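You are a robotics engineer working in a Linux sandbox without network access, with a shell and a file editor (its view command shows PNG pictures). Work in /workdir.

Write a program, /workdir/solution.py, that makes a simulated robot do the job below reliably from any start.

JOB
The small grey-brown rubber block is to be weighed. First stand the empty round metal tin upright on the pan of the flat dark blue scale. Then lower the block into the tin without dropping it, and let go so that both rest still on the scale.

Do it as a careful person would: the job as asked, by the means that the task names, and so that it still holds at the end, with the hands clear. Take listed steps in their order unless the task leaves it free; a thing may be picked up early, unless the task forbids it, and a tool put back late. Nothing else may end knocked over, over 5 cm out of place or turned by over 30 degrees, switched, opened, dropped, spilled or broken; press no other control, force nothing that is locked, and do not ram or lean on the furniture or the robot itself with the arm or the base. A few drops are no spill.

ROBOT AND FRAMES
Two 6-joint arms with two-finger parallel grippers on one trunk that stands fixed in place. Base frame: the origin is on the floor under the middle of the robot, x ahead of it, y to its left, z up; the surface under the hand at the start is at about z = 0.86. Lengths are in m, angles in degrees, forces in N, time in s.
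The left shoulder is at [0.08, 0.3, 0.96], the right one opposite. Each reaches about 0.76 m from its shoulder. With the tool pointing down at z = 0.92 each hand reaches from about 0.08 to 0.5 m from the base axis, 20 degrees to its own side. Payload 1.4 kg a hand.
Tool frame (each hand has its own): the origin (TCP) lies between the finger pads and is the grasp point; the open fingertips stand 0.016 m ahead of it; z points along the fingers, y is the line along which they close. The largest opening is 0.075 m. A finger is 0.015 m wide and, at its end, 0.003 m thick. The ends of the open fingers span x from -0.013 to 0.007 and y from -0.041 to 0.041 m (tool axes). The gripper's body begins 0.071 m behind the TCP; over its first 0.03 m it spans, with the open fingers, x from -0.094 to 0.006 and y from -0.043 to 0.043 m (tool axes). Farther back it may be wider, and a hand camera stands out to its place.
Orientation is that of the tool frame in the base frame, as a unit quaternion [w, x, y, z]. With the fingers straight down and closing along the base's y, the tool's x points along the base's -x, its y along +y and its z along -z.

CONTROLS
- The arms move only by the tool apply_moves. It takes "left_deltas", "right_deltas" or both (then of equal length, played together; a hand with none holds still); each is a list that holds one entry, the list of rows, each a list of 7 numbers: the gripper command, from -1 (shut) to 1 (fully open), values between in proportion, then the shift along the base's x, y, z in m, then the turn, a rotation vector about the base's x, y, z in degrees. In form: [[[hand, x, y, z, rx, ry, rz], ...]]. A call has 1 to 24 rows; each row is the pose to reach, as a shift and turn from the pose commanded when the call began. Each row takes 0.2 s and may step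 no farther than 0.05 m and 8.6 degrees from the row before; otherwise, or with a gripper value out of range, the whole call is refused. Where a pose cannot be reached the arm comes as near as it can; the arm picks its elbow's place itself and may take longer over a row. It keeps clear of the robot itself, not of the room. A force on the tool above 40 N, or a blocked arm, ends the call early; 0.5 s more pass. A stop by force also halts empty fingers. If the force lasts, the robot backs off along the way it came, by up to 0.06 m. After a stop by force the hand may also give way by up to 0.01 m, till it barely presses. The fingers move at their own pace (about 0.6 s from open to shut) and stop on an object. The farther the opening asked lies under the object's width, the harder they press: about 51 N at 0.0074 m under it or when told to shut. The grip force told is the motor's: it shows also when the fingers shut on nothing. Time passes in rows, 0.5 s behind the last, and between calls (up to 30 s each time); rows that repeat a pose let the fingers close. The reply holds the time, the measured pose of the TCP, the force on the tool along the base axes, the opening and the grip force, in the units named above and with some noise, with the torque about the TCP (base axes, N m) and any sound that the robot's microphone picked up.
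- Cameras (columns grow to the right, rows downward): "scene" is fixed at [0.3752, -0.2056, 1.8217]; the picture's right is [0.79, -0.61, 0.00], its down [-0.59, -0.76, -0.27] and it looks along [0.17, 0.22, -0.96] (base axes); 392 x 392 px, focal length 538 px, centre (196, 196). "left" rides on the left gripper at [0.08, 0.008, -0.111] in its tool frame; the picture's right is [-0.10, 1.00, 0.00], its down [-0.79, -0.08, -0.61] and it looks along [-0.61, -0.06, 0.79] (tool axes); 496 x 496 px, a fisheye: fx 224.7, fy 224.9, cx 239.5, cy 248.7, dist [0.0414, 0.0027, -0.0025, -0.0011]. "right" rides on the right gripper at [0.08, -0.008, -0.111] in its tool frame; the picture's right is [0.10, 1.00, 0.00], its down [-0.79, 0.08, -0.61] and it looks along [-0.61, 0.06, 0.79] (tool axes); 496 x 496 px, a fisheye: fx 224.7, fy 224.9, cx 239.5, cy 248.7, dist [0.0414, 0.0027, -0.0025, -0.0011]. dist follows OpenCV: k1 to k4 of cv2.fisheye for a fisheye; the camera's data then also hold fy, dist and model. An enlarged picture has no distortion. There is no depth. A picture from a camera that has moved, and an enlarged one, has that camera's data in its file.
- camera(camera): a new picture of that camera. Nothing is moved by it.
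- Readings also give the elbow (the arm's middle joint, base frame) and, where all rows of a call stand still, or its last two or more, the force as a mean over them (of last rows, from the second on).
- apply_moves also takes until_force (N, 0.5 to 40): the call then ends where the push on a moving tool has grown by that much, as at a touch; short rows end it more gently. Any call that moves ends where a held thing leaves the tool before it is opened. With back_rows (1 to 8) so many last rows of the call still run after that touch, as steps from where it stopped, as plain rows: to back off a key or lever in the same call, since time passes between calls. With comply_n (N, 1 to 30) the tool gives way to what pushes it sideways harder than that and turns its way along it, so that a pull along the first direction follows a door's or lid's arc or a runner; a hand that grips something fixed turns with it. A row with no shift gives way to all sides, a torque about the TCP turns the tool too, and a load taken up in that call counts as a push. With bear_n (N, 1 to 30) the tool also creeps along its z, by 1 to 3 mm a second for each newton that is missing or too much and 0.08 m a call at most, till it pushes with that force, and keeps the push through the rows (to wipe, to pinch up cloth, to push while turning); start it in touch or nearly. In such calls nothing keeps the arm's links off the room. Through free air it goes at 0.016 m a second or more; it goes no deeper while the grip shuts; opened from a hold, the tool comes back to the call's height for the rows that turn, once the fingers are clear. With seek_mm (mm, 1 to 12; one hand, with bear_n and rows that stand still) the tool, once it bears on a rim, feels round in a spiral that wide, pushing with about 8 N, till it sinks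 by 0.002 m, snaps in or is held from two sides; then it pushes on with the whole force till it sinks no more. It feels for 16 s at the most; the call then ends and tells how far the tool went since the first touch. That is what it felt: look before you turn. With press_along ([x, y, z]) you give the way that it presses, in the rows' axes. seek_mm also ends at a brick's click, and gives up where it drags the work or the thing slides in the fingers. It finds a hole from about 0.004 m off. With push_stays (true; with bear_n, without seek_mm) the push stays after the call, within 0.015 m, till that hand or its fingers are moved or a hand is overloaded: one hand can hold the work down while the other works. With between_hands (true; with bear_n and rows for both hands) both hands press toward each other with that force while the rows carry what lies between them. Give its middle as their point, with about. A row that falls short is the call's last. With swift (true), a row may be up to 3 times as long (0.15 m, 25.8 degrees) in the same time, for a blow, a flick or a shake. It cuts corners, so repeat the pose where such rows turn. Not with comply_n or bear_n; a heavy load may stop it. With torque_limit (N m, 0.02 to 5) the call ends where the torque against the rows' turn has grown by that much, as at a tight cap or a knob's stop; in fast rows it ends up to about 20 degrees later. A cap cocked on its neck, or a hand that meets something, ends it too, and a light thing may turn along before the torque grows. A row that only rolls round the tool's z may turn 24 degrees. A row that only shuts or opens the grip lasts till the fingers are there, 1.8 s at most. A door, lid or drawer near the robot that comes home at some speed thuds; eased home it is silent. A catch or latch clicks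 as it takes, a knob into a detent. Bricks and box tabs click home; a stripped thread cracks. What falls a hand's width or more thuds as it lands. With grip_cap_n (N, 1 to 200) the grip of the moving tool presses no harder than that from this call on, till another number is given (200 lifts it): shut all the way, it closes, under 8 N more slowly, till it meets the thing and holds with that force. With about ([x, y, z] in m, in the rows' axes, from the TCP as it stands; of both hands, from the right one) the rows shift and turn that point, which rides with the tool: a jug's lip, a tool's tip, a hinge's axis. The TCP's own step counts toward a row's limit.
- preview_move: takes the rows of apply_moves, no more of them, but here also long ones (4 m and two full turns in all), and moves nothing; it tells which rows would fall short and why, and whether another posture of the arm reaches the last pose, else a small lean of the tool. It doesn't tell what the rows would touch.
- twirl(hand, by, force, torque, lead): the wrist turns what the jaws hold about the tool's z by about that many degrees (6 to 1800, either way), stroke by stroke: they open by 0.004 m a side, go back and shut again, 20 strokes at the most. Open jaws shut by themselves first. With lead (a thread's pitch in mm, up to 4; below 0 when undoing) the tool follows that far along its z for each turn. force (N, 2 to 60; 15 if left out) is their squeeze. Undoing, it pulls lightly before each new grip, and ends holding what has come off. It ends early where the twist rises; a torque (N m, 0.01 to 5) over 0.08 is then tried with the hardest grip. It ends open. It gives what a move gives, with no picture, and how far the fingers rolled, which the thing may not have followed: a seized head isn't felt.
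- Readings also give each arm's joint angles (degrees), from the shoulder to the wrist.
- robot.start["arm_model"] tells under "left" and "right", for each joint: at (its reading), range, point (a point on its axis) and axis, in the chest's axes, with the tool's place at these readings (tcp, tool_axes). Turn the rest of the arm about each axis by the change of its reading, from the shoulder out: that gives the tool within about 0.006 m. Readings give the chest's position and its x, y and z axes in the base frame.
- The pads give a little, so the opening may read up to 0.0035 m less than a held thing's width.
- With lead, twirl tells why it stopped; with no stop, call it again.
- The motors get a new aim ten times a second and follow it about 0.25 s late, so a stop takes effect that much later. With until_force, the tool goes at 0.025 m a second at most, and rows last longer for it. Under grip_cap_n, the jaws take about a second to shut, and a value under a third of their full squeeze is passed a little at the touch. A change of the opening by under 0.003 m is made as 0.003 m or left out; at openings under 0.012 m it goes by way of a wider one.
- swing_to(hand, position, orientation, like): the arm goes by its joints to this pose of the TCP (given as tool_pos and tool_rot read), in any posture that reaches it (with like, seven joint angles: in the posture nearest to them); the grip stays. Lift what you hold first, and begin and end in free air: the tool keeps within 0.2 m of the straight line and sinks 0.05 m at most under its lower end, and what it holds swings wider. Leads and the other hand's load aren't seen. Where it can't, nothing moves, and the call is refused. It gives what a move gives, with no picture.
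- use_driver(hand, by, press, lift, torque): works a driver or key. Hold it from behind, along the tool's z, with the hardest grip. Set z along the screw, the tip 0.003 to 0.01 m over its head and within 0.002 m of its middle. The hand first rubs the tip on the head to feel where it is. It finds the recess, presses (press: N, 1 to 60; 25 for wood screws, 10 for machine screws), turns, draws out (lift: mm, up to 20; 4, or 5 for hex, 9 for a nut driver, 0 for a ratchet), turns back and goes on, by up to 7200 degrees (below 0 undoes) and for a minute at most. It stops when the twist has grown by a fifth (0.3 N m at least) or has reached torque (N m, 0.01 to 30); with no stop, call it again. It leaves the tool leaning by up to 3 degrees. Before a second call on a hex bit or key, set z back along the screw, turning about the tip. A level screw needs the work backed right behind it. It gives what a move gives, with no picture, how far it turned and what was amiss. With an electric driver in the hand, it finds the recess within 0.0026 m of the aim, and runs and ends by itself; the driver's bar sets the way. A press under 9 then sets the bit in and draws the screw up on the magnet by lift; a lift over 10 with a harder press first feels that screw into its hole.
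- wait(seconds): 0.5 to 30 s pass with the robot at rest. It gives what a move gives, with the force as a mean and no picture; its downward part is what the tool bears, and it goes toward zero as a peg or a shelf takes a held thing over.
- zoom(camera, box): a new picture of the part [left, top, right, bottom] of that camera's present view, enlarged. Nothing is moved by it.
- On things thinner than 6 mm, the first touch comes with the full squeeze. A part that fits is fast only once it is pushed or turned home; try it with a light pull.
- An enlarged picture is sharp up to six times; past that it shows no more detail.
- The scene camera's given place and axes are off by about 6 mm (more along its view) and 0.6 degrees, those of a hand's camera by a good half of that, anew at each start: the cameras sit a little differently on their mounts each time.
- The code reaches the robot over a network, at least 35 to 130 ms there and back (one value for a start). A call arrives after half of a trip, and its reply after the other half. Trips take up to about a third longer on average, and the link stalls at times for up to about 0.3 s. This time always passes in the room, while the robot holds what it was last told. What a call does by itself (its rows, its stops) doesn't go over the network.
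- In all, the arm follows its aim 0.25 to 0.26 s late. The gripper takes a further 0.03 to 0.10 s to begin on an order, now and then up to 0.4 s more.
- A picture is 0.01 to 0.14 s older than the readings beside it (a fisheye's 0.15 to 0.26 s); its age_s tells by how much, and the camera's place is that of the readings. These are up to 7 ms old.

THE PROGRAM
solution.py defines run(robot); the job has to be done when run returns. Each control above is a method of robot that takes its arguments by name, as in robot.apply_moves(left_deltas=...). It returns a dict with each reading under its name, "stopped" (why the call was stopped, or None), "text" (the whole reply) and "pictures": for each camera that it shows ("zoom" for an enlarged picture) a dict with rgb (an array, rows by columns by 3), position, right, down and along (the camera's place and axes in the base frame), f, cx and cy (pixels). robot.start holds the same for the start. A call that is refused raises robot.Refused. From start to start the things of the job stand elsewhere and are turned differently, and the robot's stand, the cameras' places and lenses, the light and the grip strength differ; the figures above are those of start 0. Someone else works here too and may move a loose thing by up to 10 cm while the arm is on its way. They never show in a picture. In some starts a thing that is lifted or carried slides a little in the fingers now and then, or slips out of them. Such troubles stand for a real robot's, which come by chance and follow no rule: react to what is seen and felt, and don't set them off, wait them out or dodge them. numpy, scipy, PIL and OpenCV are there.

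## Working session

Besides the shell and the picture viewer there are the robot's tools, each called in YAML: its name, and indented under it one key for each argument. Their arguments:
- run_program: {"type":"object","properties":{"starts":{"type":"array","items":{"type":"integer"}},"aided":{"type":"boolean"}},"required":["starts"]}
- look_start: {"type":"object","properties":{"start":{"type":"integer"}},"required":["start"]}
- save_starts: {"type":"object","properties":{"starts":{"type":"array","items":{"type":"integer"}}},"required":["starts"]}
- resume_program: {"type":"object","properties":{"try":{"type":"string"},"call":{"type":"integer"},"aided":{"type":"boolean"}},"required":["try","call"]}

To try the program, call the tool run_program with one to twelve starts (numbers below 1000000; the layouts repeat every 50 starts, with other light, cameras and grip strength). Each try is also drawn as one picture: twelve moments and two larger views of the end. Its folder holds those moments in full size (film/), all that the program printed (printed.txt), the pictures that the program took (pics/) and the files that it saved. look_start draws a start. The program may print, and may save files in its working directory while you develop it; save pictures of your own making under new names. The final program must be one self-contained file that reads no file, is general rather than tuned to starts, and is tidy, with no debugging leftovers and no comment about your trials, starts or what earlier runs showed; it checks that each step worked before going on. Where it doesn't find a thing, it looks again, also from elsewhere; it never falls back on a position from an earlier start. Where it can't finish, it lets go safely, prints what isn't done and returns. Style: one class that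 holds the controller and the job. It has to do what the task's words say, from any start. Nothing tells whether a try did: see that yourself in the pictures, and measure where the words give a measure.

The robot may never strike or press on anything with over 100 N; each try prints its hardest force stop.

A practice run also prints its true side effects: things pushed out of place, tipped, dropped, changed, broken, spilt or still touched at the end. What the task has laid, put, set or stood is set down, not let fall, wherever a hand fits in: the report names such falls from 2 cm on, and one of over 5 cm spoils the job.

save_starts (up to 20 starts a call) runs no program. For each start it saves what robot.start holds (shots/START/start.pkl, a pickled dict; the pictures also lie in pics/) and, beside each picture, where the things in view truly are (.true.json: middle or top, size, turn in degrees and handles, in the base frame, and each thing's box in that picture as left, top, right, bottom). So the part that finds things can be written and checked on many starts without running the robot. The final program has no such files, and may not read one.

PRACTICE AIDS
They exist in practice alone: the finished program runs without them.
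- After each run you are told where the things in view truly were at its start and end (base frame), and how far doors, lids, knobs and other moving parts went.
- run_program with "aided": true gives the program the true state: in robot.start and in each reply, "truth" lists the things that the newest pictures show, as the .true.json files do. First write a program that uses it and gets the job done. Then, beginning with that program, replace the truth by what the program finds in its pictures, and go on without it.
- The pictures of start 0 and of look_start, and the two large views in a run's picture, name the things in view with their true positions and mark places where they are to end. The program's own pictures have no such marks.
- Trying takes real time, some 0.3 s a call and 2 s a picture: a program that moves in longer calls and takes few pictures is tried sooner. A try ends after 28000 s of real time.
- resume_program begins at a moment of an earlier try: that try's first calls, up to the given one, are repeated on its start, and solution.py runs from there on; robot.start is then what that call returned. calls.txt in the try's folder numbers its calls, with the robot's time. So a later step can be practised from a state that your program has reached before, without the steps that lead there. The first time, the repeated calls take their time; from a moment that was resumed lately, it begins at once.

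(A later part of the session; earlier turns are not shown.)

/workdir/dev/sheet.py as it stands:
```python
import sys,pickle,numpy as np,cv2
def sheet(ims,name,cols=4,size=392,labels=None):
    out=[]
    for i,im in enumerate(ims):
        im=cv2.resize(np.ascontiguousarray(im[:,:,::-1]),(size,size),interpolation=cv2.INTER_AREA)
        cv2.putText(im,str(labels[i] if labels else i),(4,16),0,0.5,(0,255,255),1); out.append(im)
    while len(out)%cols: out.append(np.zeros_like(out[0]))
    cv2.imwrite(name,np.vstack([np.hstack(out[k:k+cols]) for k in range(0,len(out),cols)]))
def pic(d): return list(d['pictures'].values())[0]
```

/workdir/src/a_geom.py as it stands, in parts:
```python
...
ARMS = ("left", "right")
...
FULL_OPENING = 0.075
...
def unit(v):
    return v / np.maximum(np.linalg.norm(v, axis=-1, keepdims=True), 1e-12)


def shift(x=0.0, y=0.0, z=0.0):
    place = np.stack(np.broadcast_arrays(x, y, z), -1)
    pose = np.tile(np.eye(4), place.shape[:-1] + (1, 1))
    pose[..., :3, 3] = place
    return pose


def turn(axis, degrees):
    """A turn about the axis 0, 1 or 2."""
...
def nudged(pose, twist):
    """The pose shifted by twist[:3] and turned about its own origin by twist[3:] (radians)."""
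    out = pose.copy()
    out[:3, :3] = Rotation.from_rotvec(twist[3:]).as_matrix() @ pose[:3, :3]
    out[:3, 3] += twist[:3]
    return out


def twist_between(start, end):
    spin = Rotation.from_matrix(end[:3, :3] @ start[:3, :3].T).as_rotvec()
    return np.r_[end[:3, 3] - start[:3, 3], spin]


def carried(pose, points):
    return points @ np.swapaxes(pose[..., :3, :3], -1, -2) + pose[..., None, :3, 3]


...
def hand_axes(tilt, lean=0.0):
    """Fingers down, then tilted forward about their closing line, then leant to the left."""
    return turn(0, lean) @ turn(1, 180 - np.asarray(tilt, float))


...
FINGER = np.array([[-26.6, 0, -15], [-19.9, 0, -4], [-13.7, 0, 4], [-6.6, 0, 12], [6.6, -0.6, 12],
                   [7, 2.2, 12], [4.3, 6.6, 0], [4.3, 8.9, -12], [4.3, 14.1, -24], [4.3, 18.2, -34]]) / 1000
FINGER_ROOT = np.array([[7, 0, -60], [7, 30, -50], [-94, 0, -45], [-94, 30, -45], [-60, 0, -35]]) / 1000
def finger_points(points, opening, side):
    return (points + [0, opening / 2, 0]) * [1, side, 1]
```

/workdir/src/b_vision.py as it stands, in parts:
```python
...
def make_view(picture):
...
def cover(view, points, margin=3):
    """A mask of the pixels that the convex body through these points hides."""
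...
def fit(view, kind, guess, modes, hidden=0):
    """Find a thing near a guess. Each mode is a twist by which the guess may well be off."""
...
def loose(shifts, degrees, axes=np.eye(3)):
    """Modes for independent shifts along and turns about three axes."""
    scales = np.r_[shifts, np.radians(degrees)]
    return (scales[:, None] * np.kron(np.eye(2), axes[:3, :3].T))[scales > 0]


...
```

```bash
cd /workdir; cat > src/c_arm.py <<'E'
# ---------------------------------------------------------------- arms

def make_arm(name, model, chest):
    """An arm's link lengths and limits, and the errors of its readings (none known yet)."""
    point, axis = np.array(model["point"]) + chest, np.array(model["axis"])
    wrist = point[6] + axis[6] * ((point[5] - point[6]) @ axis[6])
    upper, fore = point[3] - point[1], point[4] - point[3]
    bend = np.degrees(np.arccos(unit(upper) @ unit(fore)))
    return SimpleNamespace(
        name=name, side=1 if name == "left" else -1, base=point[0, :2], height=point[1, 2],
        shoulder=np.linalg.norm(point[1, :2] - point[0, :2]),
        upper=np.linalg.norm(upper), fore=np.linalg.norm(fore), neck=np.linalg.norm(wrist - point[4]),
        wrist=(wrist - chest - model["tcp"]) @ np.array(model["tool_axes"]).T,
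        straight=model["at"][3] - bend, limits=np.array(model["range"]),
        error=np.eye(4), mount=np.zeros(3), command=None, opening=FULL_OPENING)


def bearing(arm, pose):
    return np.degrees(np.arctan2(pose[..., 1, 3] - arm.base[1], pose[..., 0, 3] - arm.base[0]))


def distance(arm, pose):
    return np.linalg.norm(pose[..., :2, 3] - arm.base, axis=-1)


def corrected(arm, pose, inverse=False):
    """The true pose for a read one, or the inverse. The error turns with the arm's first joint."""
    swing = turn(2, bearing(arm, pose))[..., :3, :3]
    spin = arm.error[:3, :3].T if inverse else arm.error[:3, :3]
    out = pose.copy()
    out[..., :3, :3] = swing @ spin @ np.swapaxes(swing, -1, -2) @ pose[..., :3, :3]
    out[..., :3, 3] += swing @ arm.error[:3, 3] * (-1 if inverse else 1)
    return out


def slack(arm, pose):
    """How far inside its limits the arm is at a true pose, in m (a degree counts as 2 mm)."""
    pose = corrected(arm, pose, inverse=True)
    wrist = carried(pose, arm.wrist[None])[..., 0, :] - np.r_[arm.base, arm.height]
    axes = turn(2, -np.degrees(np.arctan2(wrist[..., 1], wrist[..., 0])))[..., :3, :3] @ pose[..., :3, :3]
    pitch, yaw = np.arctan2(axes[..., 0, 2], axes[..., 2, 2]) % (2 * np.pi), np.arcsin(axes[..., 1, 2])
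    roll = np.arctan2(axes[..., 1, 0], axes[..., 1, 1])
    out = np.hypot(wrist[..., 0], wrist[..., 1]) - arm.shoulder - arm.neck * np.sin(pitch)
    up = wrist[..., 2] - arm.neck * np.cos(pitch)
    span = np.hypot(out, up)
    bend = np.arccos(np.clip((span ** 2 - arm.upper ** 2 - arm.fore ** 2) / (2 * arm.upper * arm.fore), -1, 1))
    raised = np.arctan2(out, up) - np.arctan2(arm.fore * np.sin(bend), arm.upper + arm.fore * np.cos(bend))
    wrist_pitch = np.degrees(pitch - raised - bend) - arm.straight
    spare = np.min([arm.limits[4, 1] - np.abs(wrist_pitch), 75 - np.degrees(np.abs(yaw)),
                    arm.limits[6, 1] - 5 - np.degrees(np.abs(roll))], 0)
    return np.min([arm.upper + arm.fore - span, span - 0.2, 0.002 * spare], 0)


def within_reach(arm, pose, margin=0.004):
    """The pose, drawn in toward the arm's base as far as it takes to reach it."""
    inward = unit(arm.base - pose[:2, 3])
    steps = np.arange(0, 0.15, 0.001)
    poses = shift(steps * inward[0], steps * inward[1]) @ pose
    return poses[np.argmax(np.minimum(slack(arm, poses), margin))]


def arc(arm, start, end, parts):
    """Poses between two, going round the arm's base and never rolling the hand through its back."""
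    def polar(pose):
        axes = turn(2, -bearing(arm, pose)) @ pose @ hand_axes(0).T
        return np.r_[bearing(arm, pose), distance(arm, pose), pose[2, 3],
                     Rotation.from_matrix(axes[:3, :3]).as_rotvec()]

    values = polar(start) + np.multiply.outer(parts, polar(end) - polar(start))
    return np.array([shift(*arm.base) @ turn(2, v[0]) @ nudged(shift(v[1], 0, v[2]) @ hand_axes(0), np.r_[0, 0, 0, v[3:]])
                     for v in values])


E
cat > src/e_ctl.py <<'E'
class Weighing:
    """The controller and the job."""

    def __init__(self, robot):
        self.robot = robot
        self.reading = robot.start
        chest = np.array(robot.start["chest position"])
        self.arms = [make_arm(name, robot.start["arm_model"][name], chest) for name in ARMS]
        for arm in self.arms:
            arm.command = self.read_pose(arm)
        self.things = {}

    # ------------------------------------------------------------ moving

    def read_pose(self, arm):
        w, x, y, z = self.reading[arm.name + "_tool_rot"]
        pose = shift(*self.reading[arm.name + "_tool_pos"])
        pose[:3, :3] = Rotation.from_quat([x, y, z, w]).as_matrix()
        return pose

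    def pose(self, arm):
        return corrected(arm, self.read_pose(arm))

    def send(self, arm, commands, **options):
        """Run through commanded poses, one a row. Returns why the robot stopped early, if it did."""
        grip = 2 * arm.opening / FULL_OPENING - 1
        for first in range(0, len(commands), 20):
            batch = commands[first:first + 20]
            twists = [twist_between(arm.command, pose) for pose in batch]
            rows = [[grip, *t[:3].tolist(), *np.degrees(t[3:]).tolist()] for t in twists]
            self.reading = self.robot.apply_moves(**{arm.name + "_deltas": [rows]}, **options)
            if self.reading["stopped"]:
                arm.command = self.read_pose(arm)
                return self.reading["stopped"]
            arm.command = batch[-1]
        return None

    def move(self, arm, *goals, pace=0.04, **options):
        """Go through true poses, easing in and out, at no more than pace metres a row."""
        path = [corrected(arm, arm.command)]
        for goal in goals:
            path += [within_reach(arm, pose, 0.001) for pose in arc(arm, path[-1], goal, np.linspace(0, 1, 41)[1:])]
        path = corrected(arm, np.array(path), inverse=True)
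        twists = np.array([twist_between(a, b) for a, b in zip(path, path[1:])])
        run = np.r_[0, np.cumsum(np.maximum(np.linalg.norm(twists[:, :3], axis=1) / pace,
                                            np.linalg.norm(twists[:, 3:], axis=1) / np.radians(7.5)) + 1e-9)]
        count = int(run[-1]) + 2
        speeds = np.minimum(1, 0.5 * np.minimum(np.arange(1, count + 1), np.arange(count, 0, -1)))
        marks = np.interp(np.cumsum(speeds) / speeds.sum() * run[-1], run, np.arange(len(run)))
        steps = np.minimum(marks.astype(int), len(twists) - 1)
        commands = [nudged(path[i], (mark - i) * twists[i]) for i, mark in zip(steps, marks)]
        return self.send(arm, commands + [path[-1]], **options)

    def settle(self, arm, goal, tolerance=0.0015, tries=4):
        """Trim the command until the soft joints have really brought the tool to the goal."""
        for _ in range(tries):
            miss = twist_between(self.pose(arm), goal)
            if np.linalg.norm(miss[:3]) < tolerance:
                break
            self.move(arm, nudged(corrected(arm, arm.command), miss * [1, 1, 1, 0.5, 0.5, 0.5]))

    def grip(self, arm, opening, rows=4, **options):
        arm.opening = opening
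        return self.send(arm, [arm.command] * rows, **options)

    # ------------------------------------------------------------ looking

    def hand_view(self, arm, box=None):
        """A picture from a hand's camera, placed where that camera truly is."""
        if box is None:
            picture = self.robot.camera(camera=arm.name)["pictures"][arm.name]
        else:
            picture = self.robot.zoom(camera=arm.name, box=box)["pictures"]["zoom"]
        view = make_view(picture)
        view.pose = self.pose(arm) @ shift(*arm.mount) @ np.linalg.inv(self.read_pose(arm)) @ view.pose
        return view

    def behind_fingers(self, arm, view):
        opening = self.reading[arm.name + "_grip_width"]
        masks = [cover(view, carried(self.pose(arm), finger_points(part, opening, side)))
                 for side in (1, -1) for part in (FINGER, np.vstack([FINGER[[0, -1]], FINGER_ROOT]))]
        return np.max(masks, 0)

    def fit_mount(self, arm):
        """Find from the open fingers how the camera sits on its mount."""
        view, tool = self.hand_view(arm, [150, 160, 330, 340]), self.pose(arm)
        seen = fit(view, "fingers", tool, loose([0.003, 0.003, 0.005], [0.3] * 3, view.pose))
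        if seen.match > 0.5:
            arm.mount = arm.mount + (np.linalg.inv(seen.pose) @ tool)[:3, 3]
        return seen

    def fit_error(self, arm, view, metres, degrees, hidden):
        """Find from the scale's outline how far the arm's readings are off."""
        tool, scale = self.pose(arm), self.things["scale"]
        modes = loose([metres] * 3, [degrees] * 3)
        modes[:, :3] += np.cross(modes[:, 3:], scale[:3, 3] - tool[:3, 3])
        seen = fit(view, "scale", scale, modes, hidden)
        if seen.match > 0.4:
            fix, read = scale @ np.linalg.inv(seen.pose), self.read_pose(arm)
            view.pose = fix @ view.pose
            arm.error = nudged(np.eye(4), (twist_between(read, fix @ tool).reshape(2, 3) @ turn(2, bearing(arm, read))[:3, :3]).ravel())
        return seen
E
cat > dev/exp_common.py <<'E'

import pickle
NAME={'scale':'bench scale','tin':'tack tin','block':'crepe rubber block'}
np.set_printoptions(suppress=True,precision=4,linewidth=200)
class X(Weighing):
    def __init__(s,robot):
        super().__init__(robot); s.log=[]; s.truth={}; s.upd(robot.start)
        for k in NAME: s.things[k]=s.tp(k)
    def upd(s,r):
        for t in r.get('truth',[]): s.truth[t['name']]=t
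    def tp(s,k):
        t=s.truth[NAME[k]]; return shift(t['centre'][0],t['centre'][1],t['foot_top_z'][0])@turn(2,t['yaw']+(90 if k=='scale' else 0))
    def tell(s,k):
        r=s.robot.camera(camera='scene'); s.upd(r); t=s.truth[NAME[k]]; print('   TRUE',k,t['centre'],t['yaw'],t['tilt'],t['foot_top_z'])
    def rec(s,arm,tag):
        r=s.robot.camera(camera=arm.name); s.upd(r)
        s.log.append(dict(tag=tag,pic=r['pictures'][arm.name],truth=dict(s.truth),read=s.read_pose(arm),pose=s.pose(arm),mount=arm.mount,width=s.reading[arm.name+'_grip_width'],arm=arm.name))
        pickle.dump(s.log,open('log.pkl','wb'))
        print('  ',tag,'w',s.reading[arm.name+'_grip_width'],'gf',s.reading[arm.name+'_grip_force'],'F',s.reading[arm.name+'_contact_force'],'tcp',s.pose(arm)[:3,3],'lag',(twist_between(arm.command,s.read_pose(arm))*[1e3,1e3,1e3,57,57,57]).round(1),[(k,s.truth[NAME[k]]['centre'],s.truth[NAME[k]]['tilt'],s.truth[NAME[k]]['foot_top_z'][0]) for k in('tin','block')])
    def send(s,arm,c,**o):
        r=super().send(arm,c,**o); s.upd(s.reading)
        if r: print('STOP',r)
        extra=[k for k in s.reading if not any(k.startswith(p) for p in('left','right','chest','time','stopped','text','truth','pictures'))]
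        if extra: print('EXTRA',{k:s.reading[k] for k in extra})
        return r
    def settle(s,arm,goal,**k):
        for i in range(k.pop('tries',4)):
            m=twist_between(s.pose(arm),goal); print('      miss',(m*[1e3,1e3,1e3,57,57,57]).round(1))
            if np.linalg.norm(m[:3])<0.0015: break
            super().settle(arm,goal,tries=1)
    def park(s,arm):
        p=s.pose(arm); p[2,3]=max(p[2,3],1.0)
        s.move(arm,within_reach(arm,p),shift(*arm.base)@turn(2,40*arm.side)@shift(0.28,0,1.03)@hand_axes(20))
    def calib(s,arm):
        b=bearing(arm,s.things['scale']); d=distance(arm,s.things['scale'])
        s.move(arm,shift(*arm.base)@turn(2,b)@shift(min(d-0.08,0.5),0,1.03)@hand_axes(32))
        f=s.fit_mount(arm); print('mount',arm.mount*1000,f.match)
        v=s.hand_view(arm); f=s.fit_error(arm,v,0.01,3,s.behind_fingers(arm,v)); print('error',(twist_between(np.eye(4),arm.error)*[1e3,1e3,1e3,57,57,57]).round(1),f.match,f.shown)
E
cat > dev/exp1.py <<'E'
def run(robot):
    s=X(robot); L,R=s.arms
    s.park(L); s.park(R); s.calib(R)
    for tilt,lean,dh,side in((45,0,-20,1),(45,0,20,-1),(40,20,-40,1),(20,35,-70,1)):
        tin=s.tp('tin'); h=bearing(R,tin)+dh
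        print('== tilt',tilt,'lean',lean,'tin',tin[:3,3])
        base=shift(*tin[:3,3])@turn(2,h)@shift(0,-side*0.054,0.042)
        G=base@hand_axes(tilt,lean*side); G0=base@hand_axes(tilt)
        print('slack',slack(R,G),slack(R,G0))
        R.opening=0.04
        pre=within_reach(R,shift(0,0,0.03)@G@shift(0,0,-0.035))
        s.move(R,within_reach(R,shift(0,0,0.04)@pre),pre); s.settle(R,pre); s.rec(R,'pre')
        s.move(R,shift(0,0,0.004)@G,pace=0.015); s.settle(R,G); s.rec(R,'at')
        s.grip(R,0); s.rec(R,'shut')
        up=within_reach(R,shift(-0.01,0,0.04)@G0)
        s.move(R,up,pace=0.015); s.rec(R,'up')
        dn=within_reach(R,G0)
        s.move(R,shift(0,0,0.008)@dn,pace=0.015); s.settle(R,shift(0,0,0.008)@dn); s.rec(R,'near')
        for k in range(4):
            s.send(R,[shift(0,0,-0.004)@R.command]*3); s.rec(R,'down')
        s.grip(R,0.03); s.rec(R,'open')
        s.move(R,within_reach(R,shift(0,0,0.03)@s.pose(R)@shift(0,0,-0.035)),pace=0.02); s.rec(R,'off')
E
cat src/a_geom.py src/b_vision.py src/c_arm.py src/e_ctl.py dev/exp_common.py dev/exp1.py > solution.py
python3 - <<'E'
import pickle
exec(open('/workdir/solution.py').read())
d=pickle.load(open('/workdir/shots/0/start.pkl','rb'))
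a=make_arm('right',d['arm_model']['right'],np.array(d['chest position'])); print(a)
for r in(0.4,0.46,0.5,0.6,0.65): print(r,[round(float(slack(a,shift(0.06+r,-0.3,1.0)@hand_axes(t))),3) for t in(0,15,30,45)])
E
```

```text
namespace(name='right', side=-1, base=array([ 0.0599, -0.3   ]), height=np.float64(0.9601), shoulder=np.float64(0.020000249998437525), upper=np.float64(0.26399162865515263), fore=np.float64(0.2522938564452175), neck=np.float64(0.07399502974353232), wrist=array([-0.0441, -0.    , -0.1663]), straight=np.float64(13.771300229359099), limits=array([[-148.,  173.],
       [ -88.,  118.],
       [   0.,    0.],
       [   2.,  175.],
       [ -88.,   88.],
       [   2.,  178.],
       [-118.,  118.]]), error=array([[1., 0., 0., 0.],
       [0., 1., 0., 0.],
       [0., 0., 1., 0.],
       [0., 0., 0., 1.]]), mount=array([0., 0., 0.]), command=None, opening=0.075)
0.4 [-0.023, 0.033, 0.079, 0.124]
0.46 [-0.043, 0.008, 0.068, 0.122]
0.5 [-0.078, -0.024, 0.035, 0.098]
0.6 [-0.168, -0.112, -0.05, 0.013]
0.65 [-0.214, -0.157, -0.095, -0.031]
```

run_program:
  starts: [0]
  aided: true

```text
start 0: the program ran to its end; ended at 123 s after 121 calls; force stops 0; side effects: none; picture: runs/005_start0/film.png
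truly, at the start (base frame, m): tack tin middle [0.647, -0.147, 0.885], turned -3.0 degrees; bench scale pan top [0.598, 0.081, 0.882], turned -90.0 degrees; crepe rubber block middle [0.506, -0.107, 0.871], turned 101.0 degrees; tissue sheet middle [0.54, -0.51, 0.86], its own corners [[0.678, -0.653, 0.86], [0.662, -0.353, 0.86], [0.402, -0.367, 0.86], [0.418, -0.667, 0.86]], 100% lying open; bench scale middle [0.58, 0.081, 0.871], turned -90.0 degrees; bench scale tare button middle [0.479, 0.003, 0.883], slid to -0.0 (shut 0.0, open 0.002); inspection ticket middle [0.79, -0.25, 0.86], turned -89.0 degrees; inspection ticket middle [0.79, -0.47, 0.86], turned -89.0 degrees
truly, at the end (base frame, m): tack tin middle [0.593, -0.216, 0.885], turned -22.0 degrees; bench scale pan top [0.598, 0.081, 0.882], turned -90.0 degrees; crepe rubber block middle [0.506, -0.107, 0.871], turned 101.0 degrees; bench scale tare button middle [0.479, 0.003, 0.883], slid to -0.0 (shut 0.0, open 0.002); inspection ticket middle [0.79, -0.25, 0.86], turned -89.0 degrees; tissue sheet middle [0.54, -0.51, 0.86], its own corners [[0.678, -0.653, 0.86], [0.662, -0.353, 0.86], [0.402, -0.367, 0.86], [0.418, -0.667, 0.86]], 100% lying open; inspection ticket middle [0.79, -0.36, 0.86], turned -87.0 degrees; bench scale middle [0.58, 0.081, 0.871], turned -90.0 degrees; inspection ticket middle [0.79, -0.47, 0.86], turned -89.0 degrees; rubber stamp middle [0.9, -0.069, 0.899], turned -95.0 degrees
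truly, parts that move: bench scale tare button slides from 0 (shut) to 2 (open) mm: -0 at the start, -0 to -0 on the way, -0 at the end; detector switch turns from 0 (shut) to 90 (open) degrees: 0 at the start, 0 to 0 on the way, 0 at the end
miss [ 0.9  0.8  2.9  0.1 -0.3 -0.1]
      miss [-1.   0.  -2.  -0.   0.   0.1]
   pre w 0.04 gf 0.1 F [1.5, -0.9, 1.0] tcp [ 0.5469 -0.2299  0.9609] lag [-0.  -0.1  0.6 -0.1  0.2  0. ] [('tin', [0.615, -0.204, 0.885], 0, 0.86), ('block', [0.506, -0.107, 0.871], 0, 0.86)]
      miss [  0.3  -1.4 -10.5  -0.    0.5   0.1]
      miss [-0.   0.3 -0.   0.2  0.4 -0.1]
   at w 0.04 gf 0.1 F [-5.3, 0.0, 0.9] tcp [ 0.5682 -0.2312  0.902 ] lag [-0.4  1.1  6.6 -0.1 -0.7  0. ] [('tin', [0.615, -0.204, 0.885], 0, 0.86), ('block', [0.506, -0.107, 0.871], 0, 0.86)]
   shut w 0.0043 gf 51.4 F [-0.9, -0.2, 1.0] tcp [ 0.5684 -0.2315  0.902 ] lag [-0.2  0.7  6.6 -0.  -0.6 -0.1] [('tin', [0.619, -0.212, 0.912], 31, 0.851), ('block', [0.506, -0.107, 0.871], 0, 0.86)]
   up w 0.0041 gf 51.3 F [4.5, 1.0, 3.1] tcp [ 0.5393 -0.234   0.9491] lag [ 0.8 -0.4  7.1  0.3 -0.6  0.2] [('tin', [0.586, -0.217, 0.918], 4, 0.887), ('block', [0.506, -0.107, 0.871], 0, 0.86)]
      miss [ 1.6  0.  -6.5 -0.2  0.4 -0.1]
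      miss [-5.5 -0.9 -2.6 -0.3  1.4 -0.1]
      miss [-4.6 -1.3 -2.2 -0.6  2.4  0.3]
      miss [-1.3 -1.2 -1.8 -0.3  1.5  0.3]
   near w 0.0043 gf 51.2 F [8.5, 1.1, 4.3] tcp [ 0.5619 -0.2313  0.9124] lag [11.9  4.  15.7  1.3 -4.1 -0.7] [('tin', [0.611, -0.213, 0.887], 2, 0.859), ('block', [0.506, -0.107, 0.871], 0, 0.86)]
   down w 0.0043 gf 51.0 F [-1.9, -0.2, 4.0] tcp [ 0.5616 -0.2324  0.9109] lag [11.6  2.8 18.2  1.3 -4.3 -0.8] [('tin', [0.611, -0.213, 0.886], 1, 0.859), ('block', [0.506, -0.107, 0.871], 0, 0.86)]
   down w 0.0043 gf 50.8 F [1.8, 0.9, 6.2] tcp [ 0.5613 -0.2325  0.9102] lag [11.3  2.7 21.5  1.4 -4.5 -0.8] [('tin', [0.611, -0.213, 0.886], 1, 0.86), ('block', [0.506, -0.107, 0.871], 0, 0.86)]
   down w 0.0043 gf 50.7 F [1.9, 0.2, 7.0] tcp [ 0.5612 -0.2327  0.9091] lag [11.2  2.5 24.4  1.3 -4.7 -0.7] [('tin', [0.611, -0.213, 0.885], 0, 0.86), ('block', [0.506, -0.107, 0.871], 0, 0.86)]
   down w 0.0043 gf 50.9 F [0.1, -0.3, 6.3] tcp [ 0.5613 -0.2322  0.9083] lag [11.3  3.1 27.6  1.3 -4.8 -0.7] [('tin', [0.612, -0.213, 0.885], 0, 0.86), ('block', [0.506, -0.107, 0.871], 0, 0.86)]
   open w 0.0304 gf 0.0 F [-1.4, -0.2, 2.3] tcp [ 0.5544 -0.2332  0.892 ] lag [ 4.4  2.  11.3  1.  -1.9 -0.2] [('tin', [0.612, -0.213, 0.885], 0, 0.86), ('block', [0.506, -0.107, 0.871], 0, 0.86)]
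   off w 0.0304 gf 0.1 F [7.1, 1.7, 1.4] tcp [ 0.5217 -0.2288  0.95  ] lag [ 2.2 -1.2 -5.  -0.   0.3  0.4] [('tin', [0.593, -0.216, 0.885], 0, 0.86), ('block', [0.506, -0.107, 0.871], 0, 0.86)]
```

```bash
cd /workdir; sed "s/, ('block'.*//" runs/005_start0/printed.txt | cut -c1-220; python3 - <<'E'
import sys; sys.path.insert(0,'/workdir/dev')
from sheet import *
L=pickle.load(open('/workdir/runs/005_start0/log.pkl','rb'))
L=[d for d in L if d['tag'] in('pre','at','shut','up')]
sheet([d['pic']['rgb'][::-1,::-1] for d in L],'/workdir/v.png',labels=[d['tag'] for d in L])
E
```

```text
mount [ 3.048  -2.379   1.9119] 0.7051157869270387
error [-0.6  6.6  6.1 -1.5 -2.5 -2.2] 0.5549958279682503 1.0
== tilt 45 lean 0 tin [ 0.647 -0.147  0.86 ]
slack 0.04919861597241065 0.04919861597241065
      miss [ 1.1 -1.1 -9.8 -0.2  0.6 -0.4]
      miss [-0.7 -0.5  0.2 -0.1  0.5 -0.2]
   pre w 0.04 gf 0.0 F [-0.3, 0.8, 1.6] tcp [ 0.618  -0.1979  0.9565] lag [-0.5  1.6  9.6  0.3 -0.8  0.4] [('tin', [0.612, -0.196, 0.885], 0, 0.86)
      miss [ 3.4 -2.9 -8.1 -0.  -0.3  0.1]
      miss [-0.5 -0.4 -0.   0.  -0.   0.4]
   at w 0.04 gf 0.1 F [-4.3, -1.3, 0.2] tcp [ 0.6425 -0.2004  0.902 ] lag [-3.   3.3  4.2  0.   0.2 -0.4] [('tin', [0.613, -0.197, 0.885], 0, 0.86)
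   shut w 0.0 gf 39.8 F [1.8, -0.2, 1.1] tcp [ 0.6452 -0.2003  0.9028] lag [-0.3  3.4  5.  -0.2 -0.7  0. ] [('tin', [0.613, -0.197, 0.885], 0, 0.86)
   up w 0.0 gf 39.8 F [1.9, -0.4, -1.4] tcp [ 0.6318 -0.2016  0.9315] lag [ -0.2  -0.9 -10.5  -0.2   0.4   0.2] [('tin', [0.613, -0.197, 0.885], 0, 0.86)
      miss [ 0.2 -0.6 -7.9  0.   0.9 -0.2]
      miss [ 0.1 -0.8  0.6  0.1  0.3 -0.2]
   near w 0.0 gf 39.2 F [-3.5, -0.9, 0.0] tcp [ 0.6418 -0.2     0.9094] lag [-0.4  1.3  7.4 -0.1 -0.8  0.3] [('tin', [0.613, -0.197, 0.885], 0, 0.86)
   down w 0.0 gf 39.1 F [-1.9, -0.3, 0.7] tcp [ 0.6425 -0.1999  0.9061] lag [ 0.3  1.4  8.1 -0.1 -0.7  0.3] [('tin', [0.613, -0.197, 0.885], 0, 0.86)
   down w 0.0 gf 39.2 F [0.4, 0.1, 1.8] tcp [ 0.6425 -0.2     0.9029] lag [ 0.3  1.3  8.9 -0.  -0.7  0.2] [('tin', [0.613, -0.197, 0.885], 0, 0.86)
   down w 0.0 gf 38.7 F [0.0, -0.4, 2.7] tcp [ 0.6421 -0.2003  0.899 ] lag [-0.1  1.   9.  -0.  -0.7  0.2] [('tin', [0.613, -0.197, 0.885], 0, 0.86)
   down w 0.0 gf 39.4 F [0.6, 0.8, 2.3] tcp [ 0.6429 -0.2004  0.8959] lag [ 0.6  0.9  9.9 -0.  -0.8  0.2] [('tin', [0.613, -0.197, 0.885], 0, 0.86)
   open w 0.0299 gf 0.0 F [0.4, 0.9, 1.6] tcp [ 0.6427 -0.2004  0.8948] lag [ 0.4  0.9  8.8 -0.  -0.8  0.2] [('tin', [0.613, -0.197, 0.885], 0, 0.86)
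   off w 0.0299 gf 0.1 F [5.9, 0.7, 0.7] tcp [ 0.619  -0.1984  0.9418] lag [ 1.  -0.4 -7.6 -0.1  0.4  0.3] [('tin', [0.613, -0.197, 0.885], 0, 0.86)
== tilt 45 lean 0 tin [ 0.613 -0.197  0.86 ]
slack 0.08747698720758051 0.08747698720758051
      miss [-1.8 -0.7  0.7  0.2  0.1  0.4]
      miss [-1.9 -0.6  0.5  0.2  0.1  0.2]
      miss [ 0.2  0.   1.8 -0.  -0.4  0.1]
      miss [ 1.5  0.6  3.3  0.1 -0.4 -0.1]
   pre w 0.04 gf 0.0 F [-0.4, 0.3, -2.9] tcp [ 0.5618 -0.1635  0.9535] lag [-0.8  0.1 -9.5 -0.2  0.8 -0.2] [('tin', [0.613, -0.197, 0.885], 0, 0.86)
      miss [ 0.4  2.  -7.4 -0.1  0.4 -0.5]
      miss [-1.8 -1.5 -3.2  0.1  0.5  0.1]
      miss [ 0.5 -0.4  1.4  0.2  0.2  0.1]
   at w 0.04 gf 0.0 F [1.0, -0.8, 2.0] tcp [ 0.5851 -0.1501  0.9006] lag [ 0.8 -0.3  5.3 -0.  -0.6  0.1] [('tin', [0.613, -0.197, 0.885], 0, 0.86)
   shut w 0.0055 gf 51.1 F [-3.2, -0.8, 0.9] tcp [ 0.5883 -0.1508  0.9031] lag [ 4.  -1.   7.8 -0.4 -1.5 -0. ] [('tin', [0.616, -0.198, 0.887], 2, 0.86)
   up w 0.0049 gf 50.8 F [-1.2, -0.1, -3.3] tcp [ 0.5721 -0.1531  0.9284] lag [ -3.6  -2.7 -13.6  -0.5   1.5  -0. ] [('tin', [0.598, -0.2, 0.908], 6, 0.875)
      miss [ 0.8  0.9 -3.5  0.1 -0.1  0.2]
      miss [ 0.5  0.   0.2  0.1 -0.1  0.1]
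   near w 0.0049 gf 51.5 F [0.2, -0.3, 0.3] tcp [ 0.5851 -0.1505  0.9098] lag [-1.4 -1.   3.4 -0.1  0.2 -0.2] [('tin', [0.611, -0.196, 0.89], 6, 0.858)
   down w 0.0049 gf 51.0 F [0.0, 0.9, 1.2] tcp [ 0.5871 -0.15    0.9095] lag [ 0.6 -0.5  7.1 -0.  -0.3 -0.2] [('tin', [0.613, -0.196, 0.89], 5, 0.858)
   down w 0.0049 gf 51.7 F [-0.2, 0.1, 2.3] tcp [ 0.5894 -0.15    0.9089] lag [ 2.9 -0.5 10.5  0.1 -1.1 -0.2] [('tin', [0.615, -0.195, 0.89], 5, 0.858)
   down w 0.0049 gf 50.8 F [0.4, -0.5, 3.0] tcp [ 0.5911 -0.1494  0.9082] lag [ 4.6  0.1 13.8  0.2 -1.7 -0.1] [('tin', [0.618, -0.195, 0.89], 5, 0.859)
   down w 0.0049 gf 50.8 F [0.8, 0.0, 3.3] tcp [ 0.593  -0.1484  0.9075] lag [ 6.5  1.1 17.1  0.2 -2.4 -0.1] [('tin', [0.62, -0.195, 0.89], 5, 0.859)
   open w 0.0299 gf 0.1 F [-1.1, 0.0, 2.6] tcp [ 0.5901 -0.1487  0.9023] lag [ 3.6  0.8 11.9  0.1 -2.  -0.1] [('tin', [0.62, -0.195, 0.885], 0, 0.86)
   off w 0.0299 gf 0.0 F [0.2, 0.7, -2.5] tcp [ 0.5673 -0.1599  0.9459] lag [ -0.6   1.4 -10.4  -0.4   1.3   0. ] [('tin', [0.62, -0.195, 0.885], 0, 0.86)
== tilt 40 lean 20 tin [ 0.62  -0.195  0.86 ]
slack 0.10590293322270705 0.06198875119368147
      miss [-0.1 -2.8 -0.8 -0.   0.1 -0.6]
      miss [ 0.   0.5 -0.   0.2  0.  -0. ]
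   pre w 0.04 gf 0.1 F [2.2, 0.0, 1.8] tcp [ 0.5694 -0.2395  0.9572] lag [-0.   2.2  0.9 -0.1 -0.1  0.3] [('tin', [0.62, -0.195, 0.885], 0, 0.86)
      miss [ 1.4 -0.3 -8.6 -0.   0.1 -0. ]
      miss [-2.2 -0.4 -3.8 -0.1  0.5 -0. ]
      miss [ 0.9  0.1  2.7 -0.1  0.2 -0. ]
      miss [ 1.6 -0.1  3.3  0.1 -0.2  0.1]
   at w 0.04 gf 0.1 F [-8.4, -0.4, -1.5] tcp [ 0.594  -0.2404  0.9024] lag [-1.4  2.4  3.   0.1 -0.4  0.1] [('tin', [0.62, -0.195, 0.885], 0, 0.86)
   shut w 0.0038 gf 50.5 F [-4.9, -1.4, 0.0] tcp [ 0.5944 -0.2409  0.9028] lag [-1.   1.9  3.4  0.1 -0.5  0. ] [('tin', [0.624, -0.198, 0.897], 14, 0.857)
   up w 0.0038 gf 51.2 F [-6.3, -1.2, -1.7] tcp [ 0.5797 -0.2426  0.9427] lag [-3.8 -0.6  0.7  0.3  0.4 -0.4] [('tin', [0.607, -0.204, 0.918], 6, 0.885)
      miss [ 2.7 -0.6 -4.6 -0.3 -0.1  0.2]
      miss [-2.3 -0.8 -3.3 -0.3  0.6 -0.1]
      miss [-4.8 -0.7 -2.3 -0.2  1.4 -0.2]
      miss [-5.3 -1.3 -0.8 -0.4  1.9 -0.2]
   near w 0.0038 gf 50.7 F [6.6, 1.5, 2.3] tcp [ 0.5975 -0.2399  0.9106] lag [13.5  5.6 11.8  1.5 -3.7 -0.2] [('tin', [0.626, -0.2, 0.888], 4, 0.859)
   down w 0.0038 gf 51.3 F [3.5, 1.1, 3.1] tcp [ 0.5975 -0.2404  0.9102] lag [13.5  5.1 15.4  1.5 -3.7 -0.4] [('tin', [0.626, -0.2, 0.888], 4, 0.859)
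   down w 0.0038 gf 51.2 F [5.6, 1.0, 4.1] tcp [ 0.5981 -0.2406  0.9088] lag [14.1  4.9 18.   1.5 -4.  -0.3] [('tin', [0.627, -0.2, 0.888], 3, 0.859)
   down w 0.0041 gf 50.8 F [5.7, 0.8, 4.3] tcp [ 0.599  -0.2407  0.9067] lag [15.   4.8 19.9  1.6 -4.5 -0.3] [('tin', [0.628, -0.2, 0.887], 2, 0.86)
   down w 0.0041 gf 51.2 F [3.4, -0.1, 4.9] tcp [ 0.5992 -0.2399  0.9052] lag [15.2  5.6 22.4  1.7 -4.8 -0.3] [('tin', [0.629, -0.199, 0.886], 1, 0.86)
   open w 0.0302 gf 0.1 F [-4.4, -0.9, 0.4] tcp [ 0.5869 -0.243   0.8936] lag [ 2.8  2.5 10.8  0.6 -1.7 -0.1] [('tin', [0.624, -0.202, 0.885], 0, 0.86)
   off w 0.0302 gf 0.0 F [1.5, -0.6, -1.7] tcp [ 0.5656 -0.2338  0.9417] lag [-1.9 -2.  -8.7 -0.1  1.   0.1] [('tin', [0.615, -0.204, 0.885], 0, 0.86)
== tilt 20 lean 35 tin [ 0.615 -0.204  0.86 ]
slack 0.09154189383603734 -0.005575670257543522
      miss [-1.1 -2.3 -3.7  0.5  0.1 -0.4]
      miss [ 1.9  1.4  4.2  0.2 -0.4  0. ]
      miss [ 0.9  0.8  2.9  0.1 -0.3 -0.1]
      miss [-1.   0.  -2.  -0.   0.   0.1]
   pre w 0.04 gf 0.1 F [1.5, -0.9, 1.0] tcp [ 0.5469 -0.2299  0.9609] lag [-0.  -0.1  0.6 -0.1  0.2  0. ] [('tin', [0.615, -0.204, 0.885], 0, 0.86)
      miss [  0.3  -1.4 -10.5  -0.    0.5   0.1]
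      miss [-0.   0.3 -0.   0.2  0.4 -0.1]
   at w 0.04 gf 0.1 F [-5.3, 0.0, 0.9] tcp [ 0.5682 -0.2312  0.902 ] lag [-0.4  1.1  6.6 -0.1 -0.7  0. ] [('tin', [0.615, -0.204, 0.885], 0, 0.86)
   shut w 0.0043 gf 51.4 F [-0.9, -0.2, 1.0] tcp [ 0.5684 -0.2315  0.902 ] lag [-0.2  0.7  6.6 -0.  -0.6 -0.1] [('tin', [0.619, -0.212, 0.912], 31, 0.851)
   up w 0.0041 gf 51.3 F [4.5, 1.0, 3.1] tcp [ 0.5393 -0.234   0.9491] lag [ 0.8 -0.4  7.1  0.3 -0.6  0.2] [('tin', [0.586, -0.217, 0.918], 4, 0.887)
      miss [ 1.6  0.  -6.5 -0.2  0.4 -0.1]
      miss [-5.5 -0.9 -2.6 -0.3  1.4 -0.1]
      miss [-4.6 -1.3 -2.2 -0.6  2.4  0.3]
      miss [-1.3 -1.2 -1.8 -0.3  1.5  0.3]
   near w 0.0043 gf 51.2 F [8.5, 1.1, 4.3] tcp [ 0.5619 -0.2313  0.9124] lag [11.9  4.  15.7  1.3 -4.1 -0.7] [('tin', [0.611, -0.213, 0.887], 2, 0.859)
   down w 0.0043 gf 51.0 F [-1.9, -0.2, 4.0] tcp [ 0.5616 -0.2324  0.9109] lag [11.6  2.8 18.2  1.3 -4.3 -0.8] [('tin', [0.611, -0.213, 0.886], 1, 0.859)
   down w 0.0043 gf 50.8 F [1.8, 0.9, 6.2] tcp [ 0.5613 -0.2325  0.9102] lag [11.3  2.7 21.5  1.4 -4.5 -0.8] [('tin', [0.611, -0.213, 0.886], 1, 0.86)
   down w 0.0043 gf 50.7 F [1.9, 0.2, 7.0] tcp [ 0.5612 -0.2327  0.9091] lag [11.2  2.5 24.4  1.3 -4.7 -0.7] [('tin', [0.611, -0.213, 0.885], 0, 0.86)
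   down w 0.0043 gf 50.9 F [0.1, -0.3, 6.3] tcp [ 0.5613 -0.2322  0.9083] lag [11.3  3.1 27.6  1.3 -4.8 -0.7] [('tin', [0.612, -0.213, 0.885], 0, 0.86)
   open w 0.0304 gf 0.0 F [-1.4, -0.2, 2.3] tcp [ 0.5544 -0.2332  0.892 ] lag [ 4.4  2.  11.3  1.  -1.9 -0.2] [('tin', [0.612, -0.213, 0.885], 0, 0.86)
   off w 0.0304 gf 0.1 F [7.1, 1.7, 1.4] tcp [ 0.5217 -0.2288  0.95  ] lag [ 2.2 -1.2 -5.  -0.   0.3  0.4] [('tin', [0.593, -0.216, 0.885], 0, 0.86)
```

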